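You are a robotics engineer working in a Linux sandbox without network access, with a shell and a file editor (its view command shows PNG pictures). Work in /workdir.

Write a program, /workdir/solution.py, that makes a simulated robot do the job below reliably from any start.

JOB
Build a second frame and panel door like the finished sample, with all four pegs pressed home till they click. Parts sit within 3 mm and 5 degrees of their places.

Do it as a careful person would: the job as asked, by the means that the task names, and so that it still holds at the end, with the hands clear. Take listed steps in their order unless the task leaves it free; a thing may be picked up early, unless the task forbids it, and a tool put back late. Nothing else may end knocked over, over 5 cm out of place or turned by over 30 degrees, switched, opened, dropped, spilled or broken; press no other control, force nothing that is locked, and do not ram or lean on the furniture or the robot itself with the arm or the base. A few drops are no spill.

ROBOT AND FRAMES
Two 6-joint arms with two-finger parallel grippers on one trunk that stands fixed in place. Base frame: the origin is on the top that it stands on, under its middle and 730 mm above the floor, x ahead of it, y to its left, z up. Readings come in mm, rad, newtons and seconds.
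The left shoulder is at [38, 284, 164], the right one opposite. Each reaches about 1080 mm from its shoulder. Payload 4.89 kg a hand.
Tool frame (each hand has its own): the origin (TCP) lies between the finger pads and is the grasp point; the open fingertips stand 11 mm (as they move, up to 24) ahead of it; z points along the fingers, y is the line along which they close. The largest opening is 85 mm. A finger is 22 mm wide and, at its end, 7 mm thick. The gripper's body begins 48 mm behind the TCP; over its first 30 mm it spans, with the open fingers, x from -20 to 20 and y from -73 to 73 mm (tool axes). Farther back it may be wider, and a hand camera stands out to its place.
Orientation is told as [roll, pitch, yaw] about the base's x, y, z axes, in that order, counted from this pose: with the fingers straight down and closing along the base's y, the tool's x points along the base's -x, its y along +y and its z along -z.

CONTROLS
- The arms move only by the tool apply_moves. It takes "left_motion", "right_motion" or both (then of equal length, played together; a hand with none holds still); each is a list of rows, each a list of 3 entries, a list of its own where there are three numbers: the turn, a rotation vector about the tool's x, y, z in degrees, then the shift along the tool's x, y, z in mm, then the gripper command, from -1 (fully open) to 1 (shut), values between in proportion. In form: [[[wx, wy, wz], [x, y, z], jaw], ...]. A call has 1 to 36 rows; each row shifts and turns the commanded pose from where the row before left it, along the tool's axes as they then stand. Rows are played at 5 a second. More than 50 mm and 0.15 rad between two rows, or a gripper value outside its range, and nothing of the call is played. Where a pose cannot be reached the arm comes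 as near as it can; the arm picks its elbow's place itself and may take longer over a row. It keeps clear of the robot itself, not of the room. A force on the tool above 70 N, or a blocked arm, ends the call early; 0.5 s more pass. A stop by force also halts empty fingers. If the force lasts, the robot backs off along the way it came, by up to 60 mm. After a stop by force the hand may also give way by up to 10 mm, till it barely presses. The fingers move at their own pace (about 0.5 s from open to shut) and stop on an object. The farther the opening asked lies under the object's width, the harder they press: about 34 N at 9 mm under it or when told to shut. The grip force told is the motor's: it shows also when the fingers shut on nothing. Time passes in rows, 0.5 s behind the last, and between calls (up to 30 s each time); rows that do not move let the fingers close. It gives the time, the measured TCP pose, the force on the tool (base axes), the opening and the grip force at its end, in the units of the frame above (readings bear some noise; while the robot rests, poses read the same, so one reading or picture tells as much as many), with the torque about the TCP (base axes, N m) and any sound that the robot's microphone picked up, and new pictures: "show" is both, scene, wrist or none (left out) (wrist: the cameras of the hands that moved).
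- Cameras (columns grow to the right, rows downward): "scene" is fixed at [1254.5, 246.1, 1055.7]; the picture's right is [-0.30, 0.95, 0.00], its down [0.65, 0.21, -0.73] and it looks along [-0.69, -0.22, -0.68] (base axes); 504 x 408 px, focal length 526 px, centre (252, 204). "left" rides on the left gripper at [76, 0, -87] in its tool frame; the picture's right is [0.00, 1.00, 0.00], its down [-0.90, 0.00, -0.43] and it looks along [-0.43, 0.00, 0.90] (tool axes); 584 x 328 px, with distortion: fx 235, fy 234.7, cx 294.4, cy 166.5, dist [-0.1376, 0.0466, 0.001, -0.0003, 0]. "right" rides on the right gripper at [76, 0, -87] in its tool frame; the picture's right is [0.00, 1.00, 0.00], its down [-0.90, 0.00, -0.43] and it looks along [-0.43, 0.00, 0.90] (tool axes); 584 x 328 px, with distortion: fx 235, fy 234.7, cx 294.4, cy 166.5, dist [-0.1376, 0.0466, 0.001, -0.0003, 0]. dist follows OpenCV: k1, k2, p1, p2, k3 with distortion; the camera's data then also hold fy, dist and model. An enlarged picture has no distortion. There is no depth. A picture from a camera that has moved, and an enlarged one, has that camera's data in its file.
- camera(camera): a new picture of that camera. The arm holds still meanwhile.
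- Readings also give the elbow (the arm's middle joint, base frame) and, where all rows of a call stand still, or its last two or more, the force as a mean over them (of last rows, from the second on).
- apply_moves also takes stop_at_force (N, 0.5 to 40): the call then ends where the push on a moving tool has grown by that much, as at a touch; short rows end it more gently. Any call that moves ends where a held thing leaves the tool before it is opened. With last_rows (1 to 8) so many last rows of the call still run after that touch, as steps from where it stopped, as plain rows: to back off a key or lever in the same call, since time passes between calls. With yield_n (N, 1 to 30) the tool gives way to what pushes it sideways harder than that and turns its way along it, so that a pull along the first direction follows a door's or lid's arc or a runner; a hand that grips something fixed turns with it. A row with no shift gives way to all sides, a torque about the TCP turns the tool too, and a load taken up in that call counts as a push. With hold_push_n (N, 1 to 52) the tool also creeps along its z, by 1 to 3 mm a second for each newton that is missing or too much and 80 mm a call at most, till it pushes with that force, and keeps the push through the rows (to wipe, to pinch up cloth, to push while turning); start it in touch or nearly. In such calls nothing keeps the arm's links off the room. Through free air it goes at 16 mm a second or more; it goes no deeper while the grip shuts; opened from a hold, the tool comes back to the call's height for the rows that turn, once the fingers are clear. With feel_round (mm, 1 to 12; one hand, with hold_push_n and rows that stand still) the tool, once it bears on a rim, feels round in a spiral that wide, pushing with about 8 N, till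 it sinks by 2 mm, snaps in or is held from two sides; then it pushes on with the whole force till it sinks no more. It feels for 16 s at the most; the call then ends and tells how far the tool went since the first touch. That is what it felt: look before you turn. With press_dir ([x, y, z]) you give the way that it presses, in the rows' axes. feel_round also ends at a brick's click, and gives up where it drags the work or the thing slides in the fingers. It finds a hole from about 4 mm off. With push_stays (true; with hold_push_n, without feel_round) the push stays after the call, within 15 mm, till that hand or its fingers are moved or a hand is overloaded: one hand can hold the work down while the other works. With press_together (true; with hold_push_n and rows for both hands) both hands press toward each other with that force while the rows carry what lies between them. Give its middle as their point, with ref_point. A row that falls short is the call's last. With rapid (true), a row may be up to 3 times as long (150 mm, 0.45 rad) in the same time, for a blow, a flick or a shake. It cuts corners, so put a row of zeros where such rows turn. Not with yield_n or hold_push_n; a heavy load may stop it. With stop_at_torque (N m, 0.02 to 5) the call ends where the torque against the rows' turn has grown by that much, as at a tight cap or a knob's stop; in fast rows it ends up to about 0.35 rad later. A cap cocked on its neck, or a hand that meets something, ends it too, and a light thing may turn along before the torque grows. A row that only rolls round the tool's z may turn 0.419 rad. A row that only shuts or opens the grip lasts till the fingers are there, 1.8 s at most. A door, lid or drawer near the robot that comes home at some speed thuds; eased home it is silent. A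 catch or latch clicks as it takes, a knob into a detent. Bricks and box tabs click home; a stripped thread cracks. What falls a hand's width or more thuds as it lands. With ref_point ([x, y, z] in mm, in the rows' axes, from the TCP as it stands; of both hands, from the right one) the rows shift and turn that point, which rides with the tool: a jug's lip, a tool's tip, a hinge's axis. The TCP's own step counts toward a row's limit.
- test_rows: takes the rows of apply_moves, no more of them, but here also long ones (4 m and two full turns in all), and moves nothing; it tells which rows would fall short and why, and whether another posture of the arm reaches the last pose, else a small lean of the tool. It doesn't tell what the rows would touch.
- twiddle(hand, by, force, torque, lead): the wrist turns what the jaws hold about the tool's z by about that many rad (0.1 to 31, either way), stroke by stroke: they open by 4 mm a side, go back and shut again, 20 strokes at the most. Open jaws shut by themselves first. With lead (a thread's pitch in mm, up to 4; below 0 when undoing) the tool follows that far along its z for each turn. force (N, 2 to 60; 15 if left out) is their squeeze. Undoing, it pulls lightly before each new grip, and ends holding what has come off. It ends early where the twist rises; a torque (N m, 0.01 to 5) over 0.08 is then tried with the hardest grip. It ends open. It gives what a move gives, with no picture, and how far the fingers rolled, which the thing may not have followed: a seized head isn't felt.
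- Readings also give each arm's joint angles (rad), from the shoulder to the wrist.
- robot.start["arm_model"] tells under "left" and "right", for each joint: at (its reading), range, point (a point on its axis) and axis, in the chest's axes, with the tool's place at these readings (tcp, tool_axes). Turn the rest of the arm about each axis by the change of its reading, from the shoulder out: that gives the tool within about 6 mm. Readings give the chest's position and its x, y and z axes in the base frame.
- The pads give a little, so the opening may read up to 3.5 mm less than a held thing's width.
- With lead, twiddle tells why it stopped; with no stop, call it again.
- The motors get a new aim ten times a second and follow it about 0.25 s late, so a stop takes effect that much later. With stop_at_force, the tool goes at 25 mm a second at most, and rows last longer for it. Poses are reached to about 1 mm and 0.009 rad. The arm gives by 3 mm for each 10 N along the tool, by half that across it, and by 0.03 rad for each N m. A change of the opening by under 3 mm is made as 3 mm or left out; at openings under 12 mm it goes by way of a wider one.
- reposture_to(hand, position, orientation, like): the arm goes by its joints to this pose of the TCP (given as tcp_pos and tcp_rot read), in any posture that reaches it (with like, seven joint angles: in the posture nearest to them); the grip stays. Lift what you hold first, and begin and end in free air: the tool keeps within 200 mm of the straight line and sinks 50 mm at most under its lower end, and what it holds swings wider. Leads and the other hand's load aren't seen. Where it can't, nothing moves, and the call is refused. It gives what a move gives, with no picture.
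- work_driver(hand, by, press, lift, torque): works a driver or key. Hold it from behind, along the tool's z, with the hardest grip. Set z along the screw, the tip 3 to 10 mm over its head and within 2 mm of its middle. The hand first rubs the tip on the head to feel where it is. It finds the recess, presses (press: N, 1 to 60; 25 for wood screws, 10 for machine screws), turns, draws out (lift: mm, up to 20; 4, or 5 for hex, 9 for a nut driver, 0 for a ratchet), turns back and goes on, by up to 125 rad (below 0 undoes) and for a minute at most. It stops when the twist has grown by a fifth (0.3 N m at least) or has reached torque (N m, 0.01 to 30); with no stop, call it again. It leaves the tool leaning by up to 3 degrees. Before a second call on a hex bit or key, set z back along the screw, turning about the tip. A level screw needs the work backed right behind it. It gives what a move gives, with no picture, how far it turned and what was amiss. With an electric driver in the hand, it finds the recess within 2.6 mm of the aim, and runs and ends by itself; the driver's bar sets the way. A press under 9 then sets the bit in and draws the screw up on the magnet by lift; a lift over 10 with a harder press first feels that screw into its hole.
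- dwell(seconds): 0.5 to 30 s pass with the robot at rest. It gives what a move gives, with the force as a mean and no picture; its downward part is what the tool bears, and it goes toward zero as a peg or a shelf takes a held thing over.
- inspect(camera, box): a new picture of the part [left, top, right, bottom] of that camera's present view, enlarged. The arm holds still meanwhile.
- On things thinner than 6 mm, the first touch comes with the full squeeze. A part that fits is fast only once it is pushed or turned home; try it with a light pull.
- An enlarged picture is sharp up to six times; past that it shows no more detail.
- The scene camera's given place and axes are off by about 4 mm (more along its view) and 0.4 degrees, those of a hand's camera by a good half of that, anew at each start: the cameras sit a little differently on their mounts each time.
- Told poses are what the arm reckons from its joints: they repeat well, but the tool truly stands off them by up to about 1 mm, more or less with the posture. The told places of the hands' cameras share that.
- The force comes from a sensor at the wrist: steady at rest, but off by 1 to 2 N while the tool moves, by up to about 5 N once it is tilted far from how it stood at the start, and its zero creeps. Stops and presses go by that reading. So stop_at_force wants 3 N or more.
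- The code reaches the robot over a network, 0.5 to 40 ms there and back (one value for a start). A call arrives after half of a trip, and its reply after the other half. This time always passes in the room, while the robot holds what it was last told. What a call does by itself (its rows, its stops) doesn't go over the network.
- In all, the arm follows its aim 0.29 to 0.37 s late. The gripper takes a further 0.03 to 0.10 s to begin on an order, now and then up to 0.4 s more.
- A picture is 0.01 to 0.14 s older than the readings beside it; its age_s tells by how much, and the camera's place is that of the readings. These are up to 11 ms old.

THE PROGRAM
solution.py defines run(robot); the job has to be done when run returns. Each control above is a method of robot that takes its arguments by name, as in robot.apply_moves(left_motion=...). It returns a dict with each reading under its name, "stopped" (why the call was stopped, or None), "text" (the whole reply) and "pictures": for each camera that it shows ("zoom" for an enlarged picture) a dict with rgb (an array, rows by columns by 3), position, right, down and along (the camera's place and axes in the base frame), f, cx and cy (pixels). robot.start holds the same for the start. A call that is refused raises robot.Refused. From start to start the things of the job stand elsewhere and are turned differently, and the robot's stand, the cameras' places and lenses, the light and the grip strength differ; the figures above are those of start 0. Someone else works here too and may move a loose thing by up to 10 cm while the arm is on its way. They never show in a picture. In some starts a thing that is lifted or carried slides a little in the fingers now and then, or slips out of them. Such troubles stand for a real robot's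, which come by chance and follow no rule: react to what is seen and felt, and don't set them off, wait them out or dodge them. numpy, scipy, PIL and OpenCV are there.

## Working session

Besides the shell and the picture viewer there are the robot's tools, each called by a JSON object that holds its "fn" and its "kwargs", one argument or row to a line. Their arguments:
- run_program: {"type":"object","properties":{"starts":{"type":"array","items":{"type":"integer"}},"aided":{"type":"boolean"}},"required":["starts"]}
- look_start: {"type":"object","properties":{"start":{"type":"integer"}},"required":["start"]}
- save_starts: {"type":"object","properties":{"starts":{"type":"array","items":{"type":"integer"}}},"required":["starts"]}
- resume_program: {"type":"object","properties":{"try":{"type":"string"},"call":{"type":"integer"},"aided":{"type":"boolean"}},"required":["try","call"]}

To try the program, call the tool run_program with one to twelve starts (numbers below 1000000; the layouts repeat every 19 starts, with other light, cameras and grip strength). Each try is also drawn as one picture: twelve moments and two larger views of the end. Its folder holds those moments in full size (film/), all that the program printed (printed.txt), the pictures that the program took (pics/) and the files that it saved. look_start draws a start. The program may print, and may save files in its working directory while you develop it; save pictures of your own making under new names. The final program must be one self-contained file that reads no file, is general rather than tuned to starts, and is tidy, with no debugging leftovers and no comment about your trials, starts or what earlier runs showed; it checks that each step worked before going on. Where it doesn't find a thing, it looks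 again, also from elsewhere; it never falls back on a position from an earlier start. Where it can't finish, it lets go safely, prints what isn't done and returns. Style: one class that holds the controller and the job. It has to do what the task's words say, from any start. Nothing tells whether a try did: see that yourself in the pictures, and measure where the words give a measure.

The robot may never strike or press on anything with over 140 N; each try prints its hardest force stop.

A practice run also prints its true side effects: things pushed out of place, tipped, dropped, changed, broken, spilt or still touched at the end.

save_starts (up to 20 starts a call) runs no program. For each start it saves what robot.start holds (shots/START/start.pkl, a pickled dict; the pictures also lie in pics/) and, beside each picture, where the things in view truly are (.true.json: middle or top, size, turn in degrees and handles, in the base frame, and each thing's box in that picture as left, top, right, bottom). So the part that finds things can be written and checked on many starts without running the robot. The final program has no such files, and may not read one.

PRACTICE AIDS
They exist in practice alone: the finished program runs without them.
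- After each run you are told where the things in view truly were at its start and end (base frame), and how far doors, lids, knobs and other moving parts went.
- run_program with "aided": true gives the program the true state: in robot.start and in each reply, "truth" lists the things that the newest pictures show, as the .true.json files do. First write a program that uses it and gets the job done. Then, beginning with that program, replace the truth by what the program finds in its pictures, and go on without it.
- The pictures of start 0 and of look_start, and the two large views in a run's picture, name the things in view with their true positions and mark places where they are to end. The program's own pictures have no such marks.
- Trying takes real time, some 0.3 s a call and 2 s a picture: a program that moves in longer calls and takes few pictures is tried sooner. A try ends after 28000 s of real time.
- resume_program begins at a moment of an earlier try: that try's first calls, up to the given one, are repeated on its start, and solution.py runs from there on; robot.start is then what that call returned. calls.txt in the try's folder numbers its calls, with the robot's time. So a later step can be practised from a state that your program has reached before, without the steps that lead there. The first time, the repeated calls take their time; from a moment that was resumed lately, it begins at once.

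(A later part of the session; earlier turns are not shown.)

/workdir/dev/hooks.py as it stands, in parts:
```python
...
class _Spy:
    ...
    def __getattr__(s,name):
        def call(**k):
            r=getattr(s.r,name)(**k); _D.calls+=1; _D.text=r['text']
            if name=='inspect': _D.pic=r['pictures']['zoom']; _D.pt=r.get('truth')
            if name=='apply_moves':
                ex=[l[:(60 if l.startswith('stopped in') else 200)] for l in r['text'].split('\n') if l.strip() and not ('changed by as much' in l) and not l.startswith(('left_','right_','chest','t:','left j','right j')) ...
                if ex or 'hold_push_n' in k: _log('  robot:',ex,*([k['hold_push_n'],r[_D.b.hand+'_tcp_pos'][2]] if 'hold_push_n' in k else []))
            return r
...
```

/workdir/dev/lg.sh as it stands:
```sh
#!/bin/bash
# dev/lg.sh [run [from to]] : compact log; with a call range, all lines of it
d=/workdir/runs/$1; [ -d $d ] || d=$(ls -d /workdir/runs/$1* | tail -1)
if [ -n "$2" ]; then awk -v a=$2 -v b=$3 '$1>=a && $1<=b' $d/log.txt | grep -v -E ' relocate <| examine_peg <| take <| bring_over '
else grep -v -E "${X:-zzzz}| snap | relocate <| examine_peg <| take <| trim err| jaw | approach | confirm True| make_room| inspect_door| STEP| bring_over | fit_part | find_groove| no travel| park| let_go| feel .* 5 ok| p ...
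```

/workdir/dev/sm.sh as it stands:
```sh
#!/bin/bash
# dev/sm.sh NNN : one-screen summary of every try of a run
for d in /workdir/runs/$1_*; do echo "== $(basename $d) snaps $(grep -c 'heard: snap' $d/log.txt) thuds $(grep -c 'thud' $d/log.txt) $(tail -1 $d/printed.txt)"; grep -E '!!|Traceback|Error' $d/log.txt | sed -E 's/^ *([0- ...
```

```bash
cd /workdir && dev/sm.sh 034
```

```text
== 034_start10 snaps 2 thuds 0 real 1600 s, calls 1249, pics 211
  696 !! there is no way to take a peg
  775 !! there is no way to take a peg
  854 !! there is no way to take a peg
  933 !! there is no way to take a peg
  1012 !! there is no way to take a peg
  1091 !! there is no way to take a peg
  1170 !! there is no way to take a peg
  1249 !! there is no way to take a peg
Not done: 2 of the pegs
== 034_start11 snaps 3 thuds 0 real 1524 s, calls 747, pics 212
  566 !! a peg cannot be moved aside
  590 !! a peg cannot be moved aside
  615 !! a peg cannot be moved aside
  639 !! a peg cannot be moved aside
  664 !! a peg cannot be moved aside
  691 !! a peg cannot be moved aside
  718 !! a peg cannot be moved aside
  745 !! a peg cannot be moved aside
Not done: 1 of the pegs
== 034_start12 snaps 4 thuds 0 real 1453 s, calls 766, pics 174
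  193 !! row 5 (right hand): the held thing left the tool
  318 !! row 11 (left hand): the held thing left the tool
  713 !! row 5 (left hand): the held thing left the tool
== 034_start14 snaps 4 thuds 0 real 1226 s, calls 621, pics 124
== 034_start16 snaps 4 thuds 0 real 1170 s, calls 638, pics 144
== 034_start17 snaps 4 thuds 0 real 1435 s, calls 763, pics 182
  60 !! row 14 (left hand): the held thing left the tool
  387 !! row 6 (left hand): the held thing left the tool
  686 !! a peg cannot be moved aside
== 034_start18 snaps 4 thuds 0 real 1221 s, calls 673, pics 154
== 034_start3 snaps 4 thuds 0 real 1246 s, calls 669, pics 153
== 034_start5 snaps 0 thuds 0 real 1327 s, calls 915, pics 163
  390 !! there is no way to take a peg
  465 !! there is no way to take a peg
  540 !! there is no way to take a peg
  615 !! there is no way to take a peg
  690 !! there is no way to take a peg
  765 !! there is no way to take a peg
  840 !! there is no way to take a peg
  915 !! there is no way to take a peg
Not done: 4 of the pegs
== 034_start6 snaps 4 thuds 0 real 1158 s, calls 630, pics 138
== 034_start7 snaps 4 thuds 0 real 1248 s, calls 657, pics 141
== 034_start8 snaps 4 thuds 0 real 1650 s, calls 912, pics 209
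  198 !! row 5 (right hand): the held thing left the tool
  265 !! row 5 (right hand): the held thing left the tool
  343 !! row 5 (right hand): the held thing left the tool
  620 !! row 9 (left hand): the held thing left the tool
  756 !! a peg has slid in the fingers
```

```bash
cd /workdir && W=330 dev/lg.sh 034_start5 322 390 | grep -v ' snap ' | cut -c1-330 | (head -22; echo ...; tail -4); echo; W=330 dev/lg.sh 034_start10 620 696 | grep -v ' snap ' | cut -c1-330 | (head -14; echo ...; tail -4)
```

```text
323 shove <stile 347.9 165.5 y-179.8 s1.00> second stile 90.00 10.00
327 feel [437.7 204.4 38.4] 5 ok [0.2 -0.3 -0.2] F [-0.2 -0.2 -0.4]
328 feel [437.8 193.1 38.4] 10 STOP [0.1 5.5 0.3] F [0.0 0.9 0.9]
330 inspect_door
332 door first :<stile 349.5 -17.1 y0.2 s0.95>d[1.5 0.9 0.0] y90 far ra:[-1.6 0.3] middle:[-1.3 0.0] near r:[-0.8 0.5] far pa:[-0.3 0.4] near p:[0.1 0.9]
332 misfit second stile [0.1 0.5]
332 === STEP, state saved
332 inspect_door
334 door first :<stile 349.5 -16.8 y0.2 s0.96>d[1.5 1.2 0.0] y90 far ra:[-1.8 0.4] middle:[-1.6 0.1] near r:[-1.0 0.7] far pa:[-0.3 0.2] near p:[-0.0 1.0] second:[-0.1 0.2]
334 stand_peg (first stile 0)
339 examined <peg 189.8 -208.0 15.8 y6.7 t3.0 s0.96> d[0.8 0.0 1.8] y97 t90
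339 park
341 obstructed left hand would fall short: row 18, 19, 20, 21, 22, 23, 24 (row 18: the arm would meet the robot's body; short by 10.0 mm and 0.0 rad; another posture of the arm reaches the last pose)
342 obstructed left hand would fall short: row 19, 20, 21, 22, 24, 25, 26, 27, 28, 29, 30, 31, 32 (row 19: the arm would meet the other arm; short by 27.0 mm and 0.157 rad; another posture of the arm reaches the last pose)
343 obstructed left hand would fall short: row 23, 24, 25, 26, 27, 28, 29, 30, 31, 32, 33 (row 23: the arm would meet the other arm; short by 18.0 mm and 0.279 rad; another posture of the arm reaches the last pose)
344 obstructed left hand would fall short: row 17, 18, 19, 20, 21, 22, 23 (row 17: the arm would meet the robot's body; short by 11.0 mm and 0.0 rad; another posture of the arm reaches the last pose)
345 obstructed left hand would fall short: row 17, 18, 19, 20, 21, 22, 23, 24, 25, 26, 27 (row 17: the arm would meet the other arm; short by 27.0 mm and 0.157 rad; another posture of the arm reaches the last pose)
345 no travel left [167.7 -210.6 95.0] R(-173.3,57.0)
346 obstructed left hand would fall short: row 18, 19, 20, 21, 22, 23 (row 18: the arm would meet the robot's body; short by 10.0 mm and 0.0 rad; another posture of the arm reaches the last pose)
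347 obstructed left hand would fall short: row 13, 14, 15 (row 13: the arm would meet the other arm; short by 27.0 mm and 0.157 rad; another posture of the arm reaches the last pose)
348 obstructed left hand would fall short: row 17, 18, 19, 20 (row 17: the arm would meet the other arm; short by 19.0 mm and 0.297 rad; another posture of the arm reaches the last pose)
349 obstructed left hand would fall short: row 17, 18, 19, 20, 21, 22 (row 17: the arm would meet the robot's body; short by 11.0 mm and 0.0 rad; another posture of the arm reaches the last pose)
...
390 no travel left [167.7 -210.6 95.0] R(-173.3,57.0)
390 !! there is no way to take a peg
390 let_go
390 survey

621 shove <stile 355.4 165.4 y-179.9 s1.00> second stile -90.00 10.00
621 park
626 feel [265.3 203.8 38.4] 5 ok [0.1 0.3 -0.2] F [0.0 0.4 -0.2]
627 feel [265.3 192.8 38.4] 10 STOP [0.2 5.4 0.9] F [0.6 1.3 -0.3]
629 shove <stile 355.4 165.4 y-179.9 s1.00> second stile 90.00 10.00
633 feel [445.3 204.4 38.4] 5 ok [0.9 0.0 -0.4] F [0.2 0.8 -0.8]
634 feel [445.3 193.4 38.4] 10 STOP [0.4 5.1 -0.8] F [0.1 1.6 -0.5]
636 stand_peg (first stile 1)
640 examined <peg 195.9 -105.2 15.8 y26.3 t3.0 s0.96> d[-0.1 -0.2 0.8] y113
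640 park
642 obstructed left hand would fall short: row 17, 18, 19 (row 17: the arm would meet the other arm; short by 5.0 mm and 0.0 rad; another posture of the arm reaches the last pose)
643 obstructed left hand would fall short: row 18, 19, 20 (row 18: the arm would meet the other arm; short by 4.0 mm and 0.017 rad; another posture of the arm reaches the last pose)
644 obstructed left hand would fall short: row 22, 23 (row 22: the arm would meet the other arm; short by 61.0 mm and 0.035 rad; another posture of the arm reaches the last pose)
645 obstructed left hand would fall short: row 17, 18, 19 (row 17: the arm would meet the other arm; short by 6.0 mm and 0.0 rad; another posture of the arm reaches the last pose)
...
696 no travel left [175.9 -115.1 95.0] R(-153.7,57.0)
696 !! there is no way to take a peg
696 let_go
696 survey
```

```bash
cd /workdir && grep -n -i -E "70|force" runs/034_start11/log.txt | grep robot | cut -c1-250; W=200 dev/lg.sh 034_start11 555 592 | grep -v ' snap ' | grep -v -E '<(stile|wide|narrow|panel|sample|board|fence)'
```

```text
279: 231   478            robot: ['stops so far: 1, the hardest at 70 N', 'stopped in row 1 (right hand): the force on the tool passed ']
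282: 232   480            robot: ['stops so far: 1, the hardest at 70 N']
283: 233   488            robot: ['stops so far: 1, the hardest at 70 N']
286: 235   490        robot: ['stops so far: 1, the hardest at 70 N']
287: 236   494          robot: ['stops so far: 1, the hardest at 70 N']
289: 237   495          robot: ['stops so far: 1, the hardest at 70 N']
291: 238   496        robot: ['stops so far: 1, the hardest at 70 N']
295: 240   500            robot: ['stops so far: 1, the hardest at 70 N']
301: 242   504              robot: ['stops so far: 1, the hardest at 70 N']
305: 244   506          robot: ['stops so far: 1, the hardest at 70 N']
308: 246   508            robot: ['stops so far: 1, the hardest at 70 N']
309: 247   508            robot: ['stops so far: 1, the hardest at 70 N']
310: 248   509            robot: ['stops so far: 1, the hardest at 70 N']
312: 249   511            robot: ['stops so far: 1, the hardest at 70 N']
314: 250   512            robot: ['stops so far: 1, the hardest at 70 N']
317: 252   515          robot: ['stops so far: 1, the hardest at 70 N']
318: 253   516          robot: ['stops so far: 1, the hardest at 70 N']
319: 254   518          robot: ['stops so far: 1, the hardest at 70 N']
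321: 255   524          robot: ['stops so far: 1, the hardest at 70 N']
323: 256   526          robot: ['stops so far: 1, the hardest at 70 N']
325: 257   527        robot: ['stops so far: 1, the hardest at 70 N']
327: 258   529            robot: ['stops so far: 1, the hardest at 70 N']
338: 260   533              robot: ['stops so far: 1, the hardest at 70 N']
342: 262   535              robot: ['stops so far: 1, the hardest at 70 N']
344: 263   536          robot: ['stops so far: 1, the hardest at 70 N']
347: 265   537            robot: ['stops so far: 1, the hardest at 70 N']
348: 266   538            robot: ['stops so far: 1, the hardest at 70 N']
349: 267   539            robot: ['stops so far: 1, the hardest at 70 N']
351: 268   540            robot: ['stops so far: 1, the hardest at 70 N']
353: 269   542            robot: ['stops so far: 1, the hardest at 70 N']
356: 270   543            robot: ['stops so far: 1, the hardest at 70 N']
357: 271   546            robot: ['stops so far: 1, the hardest at 70 N']
360: 273   548        robot: ['stops so far: 1, the hardest at 70 N']
361: 274   551          robot: ['stops so far: 1, the hardest at 70 N']
363: 275   552          robot: ['stops so far: 1, the hardest at 70 N']
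365: 276   553        robot: ['stops so far: 1, the hardest at 70 N']
369: 278   556            robot: ['stops so far: 1, the hardest at 70 N']
375: 280   560              robot: ['stops so far: 1, the hardest at 70 N']
379: 282   562          robot: ['stops so far: 1, the hardest at 70 N']
382: 284   563            robot: ['stops so far: 1, the hardest at 70 N']
383: 285   564            robot: ['stops so far: 1, the hardest at 70 N']
384: 286   565            robot: ['stops so far: 1, the hardest at 70 N']
386: 287   566            robot: ['stops so far: 1, the hardest at 70 N']
388: 288   567            robot: ['stops so far: 1, the hardest at 70 N']
391: 290   570          robot: ['stops so far: 1, the hardest at 70 N']
392: 291   571          robot: ['stops so far: 1, the hardest at 70 N']
394: 292   583          robot: ['stops so far: 1, the hardest at 70 N']
395: 293   590          robot: ['stops so far: 1, the hardest at 70 N']
397: 294   591          robot: ['stops so far: 1, the hardest at 70 N']
399: 295   592        robot: ['stops so far: 1, the hardest at 70 N']
402: 296   593          robot: ['stops so far: 1, the hardest at 70 N']
403: 297   594        robot: ['stops so far: 1, the hardest at 70 N']
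404: 298   597          robot: ['stops so far: 1, the hardest at 70 N']
406: 299   605          robot: ['stops so far: 1, the hardest at 70 N']
408: 300   607        robot: ['stops so far: 1, the hardest at 70 N']
409: 301   608        robot: ['stops so far: 1, the hardest at 70 N']
411: 302   611            robot: ['stops so far: 1, the hardest at 70 N']
422: 305   614              robot: ['stops so far: 1, the hardest at 70 N']
426: 307   615          robot: ['stops so far: 1, the hardest at 70 N']
429: 309   617            robot: ['stops so far: 1, the hardest at 70 N']
430: 310   618            robot: ['stops so far: 1, the hardest at 70 N']
431: 311   619            robot: ['stops so far: 1, the hardest at 70 N']
433: 312   620            robot: ['stops so far: 1, the hardest at 70 N']
435: 313   621            robot: ['stops so far: 1, the hardest at 70 N']
438: 314   623            robot: ['stops so far: 1, the hardest at 70 N']
439: 316   627            robot: ['stops so far: 1, the hardest at 70 N']
442: 318   629        robot: ['stops so far: 1, the hardest at 70 N']
443: 319   632          robot: ['stops so far: 1, the hardest at 70 N']
445: 320   633          robot: ['stops so far: 1, the hardest at 70 N']
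447: 321   635        robot: ['stops so far: 1, the hardest at 70 N']
451: 324   638            robot: ['stops so far: 1, the hardest at 70 N']
457: 327   642              robot: ['stops so far: 1, the hardest at 70 N']
461: 329   644          robot: ['stops so far: 1, the hardest at 70 N']
464: 331   646            robot: ['stops so far: 1, the hardest at 70 N']
465: 332   646            robot: ['stops so far: 1, the hardest at 70 N']
466: 333   647            robot: ['stops so far: 1, the hardest at 70 N']
468: 334   648            robot: ['stops so far: 1, the hardest at 70 N']
470: 335   650            robot: ['stops so far: 1, the hardest at 70 N']
473: 337   652          robot: ['stops so far: 1, the hardest at 70 N']
474: 338   653          robot: ['stops so far: 1, the hardest at 70 N']
475: 339   655          robot: ['stops so far: 1, the hardest at 70 N']
477: 340   667          robot: ['stops so far: 1, the hardest at 70 N']
478: 341   673          robot: ['stops so far: 1, the hardest at 70 N']
480: 342   674          robot: ['stops so far: 1, the hardest at 70 N']
482: 343   675        robot: ['stops so far: 1, the hardest at 70 N']
485: 345   677          robot: ['stops so far: 1, the hardest at 70 N']
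486: 346   678        robot: ['stops so far: 1, the hardest at 70 N']
487: 347   680          robot: ['stops so far: 1, the hardest at 70 N']
489: 348   689          robot: ['stops so far: 1, the hardest at 70 N']
491: 349   690        robot: ['stops so far: 1, the hardest at 70 N']
492: 350   692        robot: ['stops so far: 1, the hardest at 70 N']
494: 351   694            robot: ['stops so far: 1, the hardest at 70 N']
506: 353   699                  robot: ['stops so far: 1, the hardest at 70 N']
507: 355   703              robot: ['stops so far: 1, the hardest at 70 N']
511: 357   705          robot: ['stops so far: 1, the hardest at 70 N']
514: 359   707            robot: ['stops so far: 1, the hardest at 70 N']
515: 360   708            robot: ['stops so far: 1, the hardest at 70 N']
516: 361   709            robot: ['stops so far: 1, the hardest at 70 N']
518: 362   710            robot: ['stops so far: 1, the hardest at 70 N']
520: 363   712            robot: ['stops so far: 1, the hardest at 70 N']
523: 364   714            robot: ['stops so far: 1, the hardest at 70 N']
524: 366   717            robot: ['stops so far: 1, the hardest at 70 N']
527: 368   720        robot: ['stops so far: 1, the hardest at 70 N']
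528: 369   723          robot: ['stops so far: 1, the hardest at 70 N']
530: 370   724          robot: ['stops so far: 1, the hardest at 70 N']
532: 371   726        robot: ['stops so far: 1, the hardest at 70 N']
536: 373   728            robot: ['stops so far: 1, the hardest at 70 N']
544: 375   730              robot: ['stops so far: 1, the hardest at 70 N']
548: 377   732          robot: ['stops so far: 1, the hardest at 70 N']
551: 379   733            robot: ['stops so far: 1, the hardest at 70 N']
552: 380   734            robot: ['stops so far: 1, the hardest at 70 N']
554: 381   735            robot: ['stops so far: 1, the hardest at 70 N']
556: 382   737            robot: ['stops so far: 1, the hardest at 70 N']
559: 384   739          robot: ['stops so far: 1, the hardest at 70 N']
560: 385   741          robot: ['stops so far: 1, the hardest at 70 N']
561: 386   742          robot: ['stops so far: 1, the hardest at 70 N']
563: 387   747          robot: ['stops so far: 1, the hardest at 70 N']
565: 388   748          robot: ['stops so far: 1, the hardest at 70 N']
567: 389   749        robot: ['stops so far: 1, the hardest at 70 N']
570: 390   752          robot: ['stops so far: 1, the hardest at 70 N']
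571: 391   753        robot: ['stops so far: 1, the hardest at 70 N']
572: 392   755          robot: ['stops so far: 1, the hardest at 70 N']
574: 393   762          robot: ['stops so far: 1, the hardest at 70 N']
576: 394   764        robot: ['stops so far: 1, the hardest at 70 N']
577: 395   765        robot: ['stops so far: 1, the hardest at 70 N']
580: 396   768              robot: ['stops so far: 1, the hardest at 70 N']
581: 398   772          robot: ['stops so far: 1, the hardest at 70 N']
582: 399   773        robot: ['stops so far: 1, the hardest at 70 N']
583: 400   776          robot: ['stops so far: 1, the hardest at 70 N']
585: 401   779          robot: ['stops so far: 1, the hardest at 70 N']
587: 402   781        robot: ['stops so far: 1, the hardest at 70 N']
588: 403   782        robot: ['stops so far: 1, the hardest at 70 N']
590: 405   784          robot: ['stops so far: 1, the hardest at 70 N']
591: 406   785        robot: ['stops so far: 1, the hardest at 70 N']
592: 407   787          robot: ['stops so far: 1, the hardest at 70 N']
594: 408   791          robot: ['stops so far: 1, the hardest at 70 N']
596: 409   793        robot: ['stops so far: 1, the hardest at 70 N']
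597: 410   794        robot: ['stops so far: 1, the hardest at 70 N']
599: 411   797            robot: ['stops so far: 1, the hardest at 70 N']
605: 413   799          robot: ['stops so far: 1, the hardest at 70 N']
611: 415   808              robot: ['stops so far: 1, the hardest at 70 N']
612: 417   812          robot: ['stops so far: 1, the hardest at 70 N']
614: 420   815          robot: ['stops so far: 1, the hardest at 70 N']
619: 423   821                robot: ['stops so far: 1, the hardest at 70 N']
620: 425   827            robot: ['stops so far: 1, the hardest at 70 N']
621: 426   829            robot: ['stops so far: 1, the hardest at 70 N']
625: 428   831        robot: ['stops so far: 1, the hardest at 70 N']
628: 430   832          robot: ['stops so far: 1, the hardest at 70 N']
629: 431   833          robot: ['stops so far: 1, the hardest at 70 N']
630: 432   834          robot: ['stops so far: 1, the hardest at 70 N']
632: 433   837          robot: ['stops so far: 1, the hardest at 70 N']
634: 434   838          robot: ['stops so far: 1, the hardest at 70 N']
637: 435   840          robot: ['stops so far: 1, the hardest at 70 N']
638: 437   846          robot: ['stops so far: 1, the hardest at 70 N']
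639: 438   848      robot: ['stops so far: 1, the hardest at 70 N']
644: 441   850          robot: ['stops so far: 1, the hardest at 70 N']
645: 442   852          robot: ['stops so far: 1, the hardest at 70 N']
646: 443   853          robot: ['stops so far: 1, the hardest at 70 N']
648: 444   856          robot: ['stops so far: 1, the hardest at 70 N']
650: 445   857        robot: ['stops so far: 1, the hardest at 70 N']
651: 446   858          robot: ['stops so far: 1, the hardest at 70 N']
652: 447   860          robot: ['stops so far: 1, the hardest at 70 N']
653: 448   861          robot: ['stops so far: 1, the hardest at 70 N']
655: 449   863          robot: ['stops so far: 1, the hardest at 70 N']
657: 450   864        robot: ['stops so far: 1, the hardest at 70 N']
658: 451   866          robot: ['stops so far: 1, the hardest at 70 N']
659: 452   867          robot: ['stops so far: 1, the hardest at 70 N']
660: 453   868          robot: ['stops so far: 1, the hardest at 70 N']
662: 454   872          robot: ['stops so far: 1, the hardest at 70 N']
664: 455   873          robot: ['stops so far: 1, the hardest at 70 N']
666: 456   874        robot: ['stops so far: 1, the hardest at 70 N']
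667: 457   875        robot: ['stops so far: 1, the hardest at 70 N']
669: 458   876        robot: ['stops so far: 1, the hardest at 70 N']
670: 459   878      robot: ['stops so far: 1, the hardest at 70 N']
671: 460   881        robot: ['stops so far: 1, the hardest at 70 N']
673: 461   886      robot: ['heard: snap', 'stops so far: 1, the hardest at 70 N'] 20 69.9
674: 462   888      robot: ['stops so far: 1, the hardest at 70 N']
677: 463   891          robot: ['stops so far: 1, the hardest at 70 N']
682: 465   900          robot: ['stops so far: 1, the hardest at 70 N']
684: 467   901          robot: ['stops so far: 1, the hardest at 70 N']
688: 469   905            robot: ['stops so far: 1, the hardest at 70 N']
692: 471   906        robot: ['stops so far: 1, the hardest at 70 N']
695: 473   908          robot: ['stops so far: 1, the hardest at 70 N']
696: 474   908          robot: ['stops so far: 1, the hardest at 70 N']
697: 475   912          robot: ['stops so far: 1, the hardest at 70 N']
699: 476   914          robot: ['stops so far: 1, the hardest at 70 N']
701: 477   915          robot: ['stops so far: 1, the hardest at 70 N']
704: 478   917          robot: ['stops so far: 1, the hardest at 70 N']
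705: 479   923          robot: ['stops so far: 1, the hardest at 70 N']
706: 480   925      robot: ['stops so far: 1, the hardest at 70 N']
711: 483   927          robot: ['stops so far: 1, the hardest at 70 N']
712: 484   929          robot: ['stops so far: 1, the hardest at 70 N']
713: 485   930          robot: ['stops so far: 1, the hardest at 70 N']
715: 486   936          robot: ['stops so far: 1, the hardest at 70 N']
717: 487   938          robot: ['stops so far: 1, the hardest at 70 N']
719: 488   939        robot: ['stops so far: 1, the hardest at 70 N']
720: 489   940        robot: ['stops so far: 1, the hardest at 70 N']
722: 490   941        robot: ['stops so far: 1, the hardest at 70 N']
723: 491   942      robot: ['stops so far: 1, the hardest at 70 N']
724: 492   946        robot: ['stops so far: 1, the hardest at 70 N']
726: 493   950      robot: ['heard: snap', 'stops so far: 1, the hardest at 70 N'] 20 70.0
727: 494   953      robot: ['stops so far: 1, the hardest at 70 N']
730: 495   954          robot: ['stops so far: 1, the hardest at 70 N']
736: 497   962            robot: ['stops so far: 1, the hardest at 70 N']
738: 499   965            robot: ['stops so far: 1, the hardest at 70 N']
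743: 502   969                robot: ['stops so far: 1, the hardest at 70 N']
747: 504   971            robot: ['stops so far: 1, the hardest at 70 N']
750: 506   973              robot: ['stops so far: 1, the hardest at 70 N']
751: 507   974              robot: ['stops so far: 1, the hardest at 70 N']
752: 508   974              robot: ['stops so far: 1, the hardest at 70 N']
754: 509   976              robot: ['stops so far: 1, the hardest at 70 N']
756: 510   978              robot: ['stops so far: 1, the hardest at 70 N']
759: 511   980              robot: ['stops so far: 1, the hardest at 70 N']
760: 513   988              robot: ['stops so far: 1, the hardest at 70 N']
761: 514   989          robot: ['stops so far: 1, the hardest at 70 N']
762: 515   993            robot: ['stops so far: 1, the hardest at 70 N']
764: 516   994            robot: ['stops so far: 1, the hardest at 70 N']
766: 517   995          robot: ['stops so far: 1, the hardest at 70 N']
770: 519   997          robot: ['stops so far: 1, the hardest at 70 N']
772: 521  1000          robot: ['stops so far: 1, the hardest at 70 N']
776: 523  1006            robot: ['stops so far: 1, the hardest at 70 N']
780: 525  1007        robot: ['stops so far: 1, the hardest at 70 N']
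783: 527  1009          robot: ['stops so far: 1, the hardest at 70 N']
784: 528  1010          robot: ['stops so far: 1, the hardest at 70 N']
786: 529  1011          robot: ['stops so far: 1, the hardest at 70 N']
788: 530  1012          robot: ['stops so far: 1, the hardest at 70 N']
791: 531  1015          robot: ['stops so far: 1, the hardest at 70 N']
792: 532  1019          robot: ['stops so far: 1, the hardest at 70 N']
793: 533  1021      robot: ['stops so far: 1, the hardest at 70 N']
798: 536  1024          robot: ['stops so far: 1, the hardest at 70 N']
799: 537  1025          robot: ['stops so far: 1, the hardest at 70 N']
800: 538  1026          robot: ['stops so far: 1, the hardest at 70 N']
802: 539  1029          robot: ['stops so far: 1, the hardest at 70 N']
804: 540  1030        robot: ['stops so far: 1, the hardest at 70 N']
805: 541  1031          robot: ['stops so far: 1, the hardest at 70 N']
806: 542  1032          robot: ['stops so far: 1, the hardest at 70 N']
807: 543  1034          robot: ['stops so far: 1, the hardest at 70 N']
809: 544  1036          robot: ['stops so far: 1, the hardest at 70 N']
811: 545  1038        robot: ['stops so far: 1, the hardest at 70 N']
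812: 546  1039          robot: ['stops so far: 1, the hardest at 70 N']
813: 547  1040          robot: ['stops so far: 1, the hardest at 70 N']
814: 548  1041          robot: ['stops so far: 1, the hardest at 70 N']
816: 549  1047          robot: ['stops so far: 1, the hardest at 70 N']
818: 550  1048          robot: ['stops so far: 1, the hardest at 70 N']
820: 551  1049        robot: ['stops so far: 1, the hardest at 70 N']
821: 552  1049        robot: ['stops so far: 1, the hardest at 70 N']
823: 553  1051        robot: ['stops so far: 1, the hardest at 70 N']
824: 554  1052      robot: ['stops so far: 1, the hardest at 70 N']
825: 555  1055        robot: ['stops so far: 1, the hardest at 70 N']
827: 556  1059      robot: ['heard: snap', 'stops so far: 1, the hardest at 70 N'] 20 70.0
828: 557  1061      robot: ['stops so far: 1, the hardest at 70 N']
831: 558  1063          robot: ['stops so far: 1, the hardest at 70 N']
838: 560  1073                robot: ['stops so far: 1, the hardest at 70 N']
839: 562  1077            robot: ['stops so far: 1, the hardest at 70 N']
841: 565  1079            robot: ['stops so far: 1, the hardest at 70 N']
847: 568  1106        robot: ['stops so far: 1, the hardest at 70 N']
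849: 570  1108        robot: ['stops so far: 1, the hardest at 70 N']
851: 572  1110        robot: ['stops so far: 1, the hardest at 70 N']
853: 574  1113        robot: ['stops so far: 1, the hardest at 70 N']
856: 576  1116            robot: ['stops so far: 1, the hardest at 70 N']
857: 577  1119        robot: ['stops so far: 1, the hardest at 70 N']
859: 579  1121        robot: ['stops so far: 1, the hardest at 70 N']
861: 581  1123        robot: ['stops so far: 1, the hardest at 70 N']
863: 583  1125        robot: ['stops so far: 1, the hardest at 70 N']
882: 585  1128          robot: ['stops so far: 1, the hardest at 70 N']
888: 587  1133            robot: ['stops so far: 1, the hardest at 70 N']
890: 589  1135            robot: ['stops so far: 1, the hardest at 70 N']
896: 591  1162        robot: ['stops so far: 1, the hardest at 70 N']
898: 593  1164        robot: ['stops so far: 1, the hardest at 70 N']
900: 595  1166        robot: ['stops so far: 1, the hardest at 70 N']
902: 597  1168        robot: ['stops so far: 1, the hardest at 70 N']
905: 599  1173            robot: ['stops so far: 1, the hardest at 70 N']
906: 600  1176        robot: ['stops so far: 1, the hardest at 70 N']
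908: 602  1178        robot: ['stops so far: 1, the hardest at 70 N']
910: 604  1180        robot: ['stops so far: 1, the hardest at 70 N']
912: 606  1182        robot: ['stops so far: 1, the hardest at 70 N']
931: 608  1185          robot: ['stops so far: 1, the hardest at 70 N']
937: 611  1192            robot: ['stops so far: 1, the hardest at 70 N']
939: 614  1195            robot: ['stops so far: 1, the hardest at 70 N']
945: 617  1229        robot: ['stops so far: 1, the hardest at 70 N']
947: 619  1231        robot: ['stops so far: 1, the hardest at 70 N']
949: 621  1232        robot: ['stops so far: 1, the hardest at 70 N']
951: 623  1235        robot: ['stops so far: 1, the hardest at 70 N']
954: 625  1238            robot: ['stops so far: 1, the hardest at 70 N']
955: 626  1242        robot: ['stops so far: 1, the hardest at 70 N']
957: 628  1244        robot: ['stops so far: 1, the hardest at 70 N']
959: 630  1245        robot: ['stops so far: 1, the hardest at 70 N']
961: 632  1248        robot: ['stops so far: 1, the hardest at 70 N']
980: 634  1250          robot: ['stops so far: 1, the hardest at 70 N']
986: 636  1256            robot: ['stops so far: 1, the hardest at 70 N']
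988: 638  1258            robot: ['stops so far: 1, the hardest at 70 N']
994: 640  1285        robot: ['stops so far: 1, the hardest at 70 N']
996: 642  1288        robot: ['stops so far: 1, the hardest at 70 N']
998: 644  1289        robot: ['stops so far: 1, the hardest at 70 N']
1000: 646  1291        robot: ['stops so far: 1, the hardest at 70 N']
1003: 648  1295            robot: ['stops so far: 1, the hardest at 70 N']
1004: 649  1298        robot: ['stops so far: 1, the hardest at 70 N']
1006: 651  1300        robot: ['stops so far: 1, the hardest at 70 N']
1008: 653  1302        robot: ['stops so far: 1, the hardest at 70 N']
1010: 655  1304        robot: ['stops so far: 1, the hardest at 70 N']
1029: 657  1306          robot: ['stops so far: 1, the hardest at 70 N']
1035: 660  1313            robot: ['stops so far: 1, the hardest at 70 N']
1037: 663  1316            robot: ['stops so far: 1, the hardest at 70 N']
1043: 666  1343        robot: ['stops so far: 1, the hardest at 70 N']
1045: 668  1345        robot: ['stops so far: 1, the hardest at 70 N']
1047: 670  1346        robot: ['stops so far: 1, the hardest at 70 N']
1049: 672  1349        robot: ['stops so far: 1, the hardest at 70 N']
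1052: 674  1353            robot: ['stops so far: 1, the hardest at 70 N']
1053: 675  1356        robot: ['stops so far: 1, the hardest at 70 N']
1055: 677  1358        robot: ['stops so far: 1, the hardest at 70 N']
1057: 679  1360        robot: ['stops so far: 1, the hardest at 70 N']
1059: 681  1362        robot: ['stops so far: 1, the hardest at 70 N']
1078: 683  1365          robot: ['stops so far: 1, the hardest at 70 N']
1085: 685  1372                robot: ['stops so far: 1, the hardest at 70 N']
1086: 687  1376            robot: ['stops so far: 1, the hardest at 70 N']
1088: 690  1378            robot: ['stops so far: 1, the hardest at 70 N']
1094: 693  1403        robot: ['stops so far: 1, the hardest at 70 N']
1096: 695  1405        robot: ['stops so far: 1, the hardest at 70 N']
1098: 697  1406        robot: ['stops so far: 1, the hardest at 70 N']
1100: 699  1409        robot: ['stops so far: 1, the hardest at 70 N']
1103: 701  1413            robot: ['stops so far: 1, the hardest at 70 N']
1104: 702  1416        robot: ['stops so far: 1, the hardest at 70 N']
1106: 704  1419        robot: ['stops so far: 1, the hardest at 70 N']
1108: 706  1420        robot: ['stops so far: 1, the hardest at 70 N']
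1110: 708  1422        robot: ['stops so far: 1, the hardest at 70 N']
1129: 710  1425          robot: ['stops so far: 1, the hardest at 70 N']
1136: 712  1433                robot: ['stops so far: 1, the hardest at 70 N']
1137: 714  1437            robot: ['stops so far: 1, the hardest at 70 N']
1139: 717  1439            robot: ['stops so far: 1, the hardest at 70 N']
1145: 720  1464        robot: ['stops so far: 1, the hardest at 70 N']
1147: 722  1467        robot: ['stops so far: 1, the hardest at 70 N']
1149: 724  1468        robot: ['stops so far: 1, the hardest at 70 N']
1151: 726  1470        robot: ['stops so far: 1, the hardest at 70 N']
1154: 728  1474            robot: ['stops so far: 1, the hardest at 70 N']
1155: 729  1477        robot: ['stops so far: 1, the hardest at 70 N']
1157: 731  1479        robot: ['stops so far: 1, the hardest at 70 N']
1159: 733  1481        robot: ['stops so far: 1, the hardest at 70 N']
1161: 735  1483        robot: ['stops so far: 1, the hardest at 70 N']
1180: 737  1486          robot: ['stops so far: 1, the hardest at 70 N']
1187: 739  1493                robot: ['stops so far: 1, the hardest at 70 N']
1188: 741  1498            robot: ['stops so far: 1, the hardest at 70 N']
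1190: 744  1499            robot: ['stops so far: 1, the hardest at 70 N']
1196: 747  1524        robot: ['stops so far: 1, the hardest at 70 N']
555 robot: ['stops so far: 1, the hardest at 70 N']
555 feel [472.1 155.3 64.9] 5 STOP [-0.2 0.4 6.8] F [-0.3 0.7 1.8]
556 robot: ['heard: snap', 'stops so far: 1, the hardest at 70 N'] 20 70.0
557 robot: ['stops so far: 1, the hardest at 70 N']
557 === STEP, state saved
557 inspect_door
558 robot: ['stops so far: 1, the hardest at 70 N']
559 stand_peg (second stile 1)
559 put_aside <peg 254.6 -229.5 15.8 y93.6 t3.0 s0.84> (([360.4 65.5 13.5] R(-0.0,180.0) [190.0 175.0 60.0])) [390.3 -189.5 13.5]
559 park
560 robot: ['stops so far: 1, the hardest at 70 N']
562 robot: ['stops so far: 1, the hardest at 70 N']
565 robot: ['stops so far: 1, the hardest at 70 N']
566 examined <peg 253.0 -228.2 15.8 y93.3 t3.0 s0.97> d[-2.0 -0.2 0.8] y169
566 !! a peg cannot be moved aside
566 let_go
566 survey
568 robot: ['stops so far: 1, the hardest at 70 N']
570 robot: ['stops so far: 1, the hardest at 70 N']
572 robot: ['stops so far: 1, the hardest at 70 N']
574 robot: ['stops so far: 1, the hardest at 70 N']
575 park
576 robot: ['stops so far: 1, the hardest at 70 N']
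577 robot: ['stops so far: 1, the hardest at 70 N']
579 robot: ['stops so far: 1, the hardest at 70 N']
581 robot: ['stops so far: 1, the hardest at 70 N']
583 robot: ['stops so far: 1, the hardest at 70 N']
584 <block 230.6 -172.1 20.0 y-90.2 s0.89> 
584 <peg 245.8 -11.3 30.5 y-90.0 t90.0 s0.96> d[0.8 -1.3 0.5] y-103
584 <peg 472.1 155.3 30.6 y-150.0 t90.0 s1.00> d[0.1 -1.7 0.6] y15
584 <peg 472.0 -10.1 30.6 y180.0 t90.0 s1.00> d[0.0 -0.1 0.6] y-169
584 <peg 254.4 -230.3 17.9 y-90.4 t-7.7 s0.84> d[-0.6 -2.3 2.9] y169
584 === STEP, state saved
584 inspect_door
585 robot: ['stops so far: 1, the hardest at 70 N']
586 stand_peg (second stile 1)
586 put_aside <peg 254.4 -230.3 17.9 y-90.4 t-7.7 s0.84> (([360.4 65.2 13.5] R(-0.1,180.0) [190.0 175.0 60.0])) [390.2 -189.8 13.5]
587 robot: ['stops so far: 1, the hardest at 70 N']
589 robot: ['stops so far: 1, the hardest at 70 N']
590 examined <peg 254.6 -229.3 17.7 y92.8 t-6.8 s0.82> d[-0.4 -1.3 2.7] y169
590 !! a peg cannot be moved aside
590 let_go
590 survey
591 robot: ['stops so far: 1, the hardest at 70 N']
```

```bash
cd /workdir && sed -i "s/'t:','left j','right j'))\]/'t:','left j','right j','stops so far'))]/" dev/hooks.py && sed -i "/robot: \['stops so far: 1, the hardest at 70 N'\]$/d" runs/034_start11/log.txt && W=190 dev/lg.sh 034_start11 216 238 | grep -v ' snap ' | head -40; grep -E '^ *(229|230|231|232)\b' runs/034_start11/calls.txt | cut -c1-260
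```

```text
216 jaw 72.00 72.4 F [-0.2, -0.1, -0.1]
218 confirm True <panel 277.3 403.6 y0.5 s0.98> d[1.3 -0.4 -0.0] y-180
218 misfit near rail [-244.7 233.1]
218 find_groove <wide rail 478.7 -171.7 y-89.5 s1.00>
221 contrast 0.064863205
223 contrast 0.57010174
223 groove True <wide rail 480.4 -173.1 y89.9 s0.95> d[0.4 -1.1 0.0] y90
223 misfit near rail [-52.1 388.0]
223 carry <wide rail 480.4 -173.1 y89.9 s0.95> (<wide rail 244.8 109.0 y-89.7>)
224 approach <plan right g[0.0 0.0 15.5] w45 wide67 rel67 c1.9> [480.4 -173.1 95.0] R(89.9,0.0)
225 confirm True <wide rail 479.6 -173.4 y89.9 s0.96> d[-0.4 -1.4 0.0] y90
227 confirm True <wide rail 480.1 -172.9 y90.0 s0.98> d[0.1 -0.9 0.0] y90
229 trim err [0.2 0.1 -0.2] 0.08
230 feel [480.1 -172.9 37.5] 5 ok [-0.2 -0.3 0.2] F [-0.5 -0.4 0.3]
231 robot: ['stops so far: 1, the hardest at 70 N', 'stopped in row 1 (right hand): the force on the tool passed ']
231 jaw 33.00 44.8 F [-0.5, 1.0, 0.0]
234 load slid 1.08
236 feel [244.3 109.1 37.3] 5 ok [-0.1 -0.2 1.1] F [0.0 -0.4 0.9]
237 jaw 67.00 66.8 F [-0.4, 1.2, 1.2]
229 352.5 s apply_moves
230 354.8 s apply_moves
231 356.0 s apply_moves
232 357.7 s apply_moves
```

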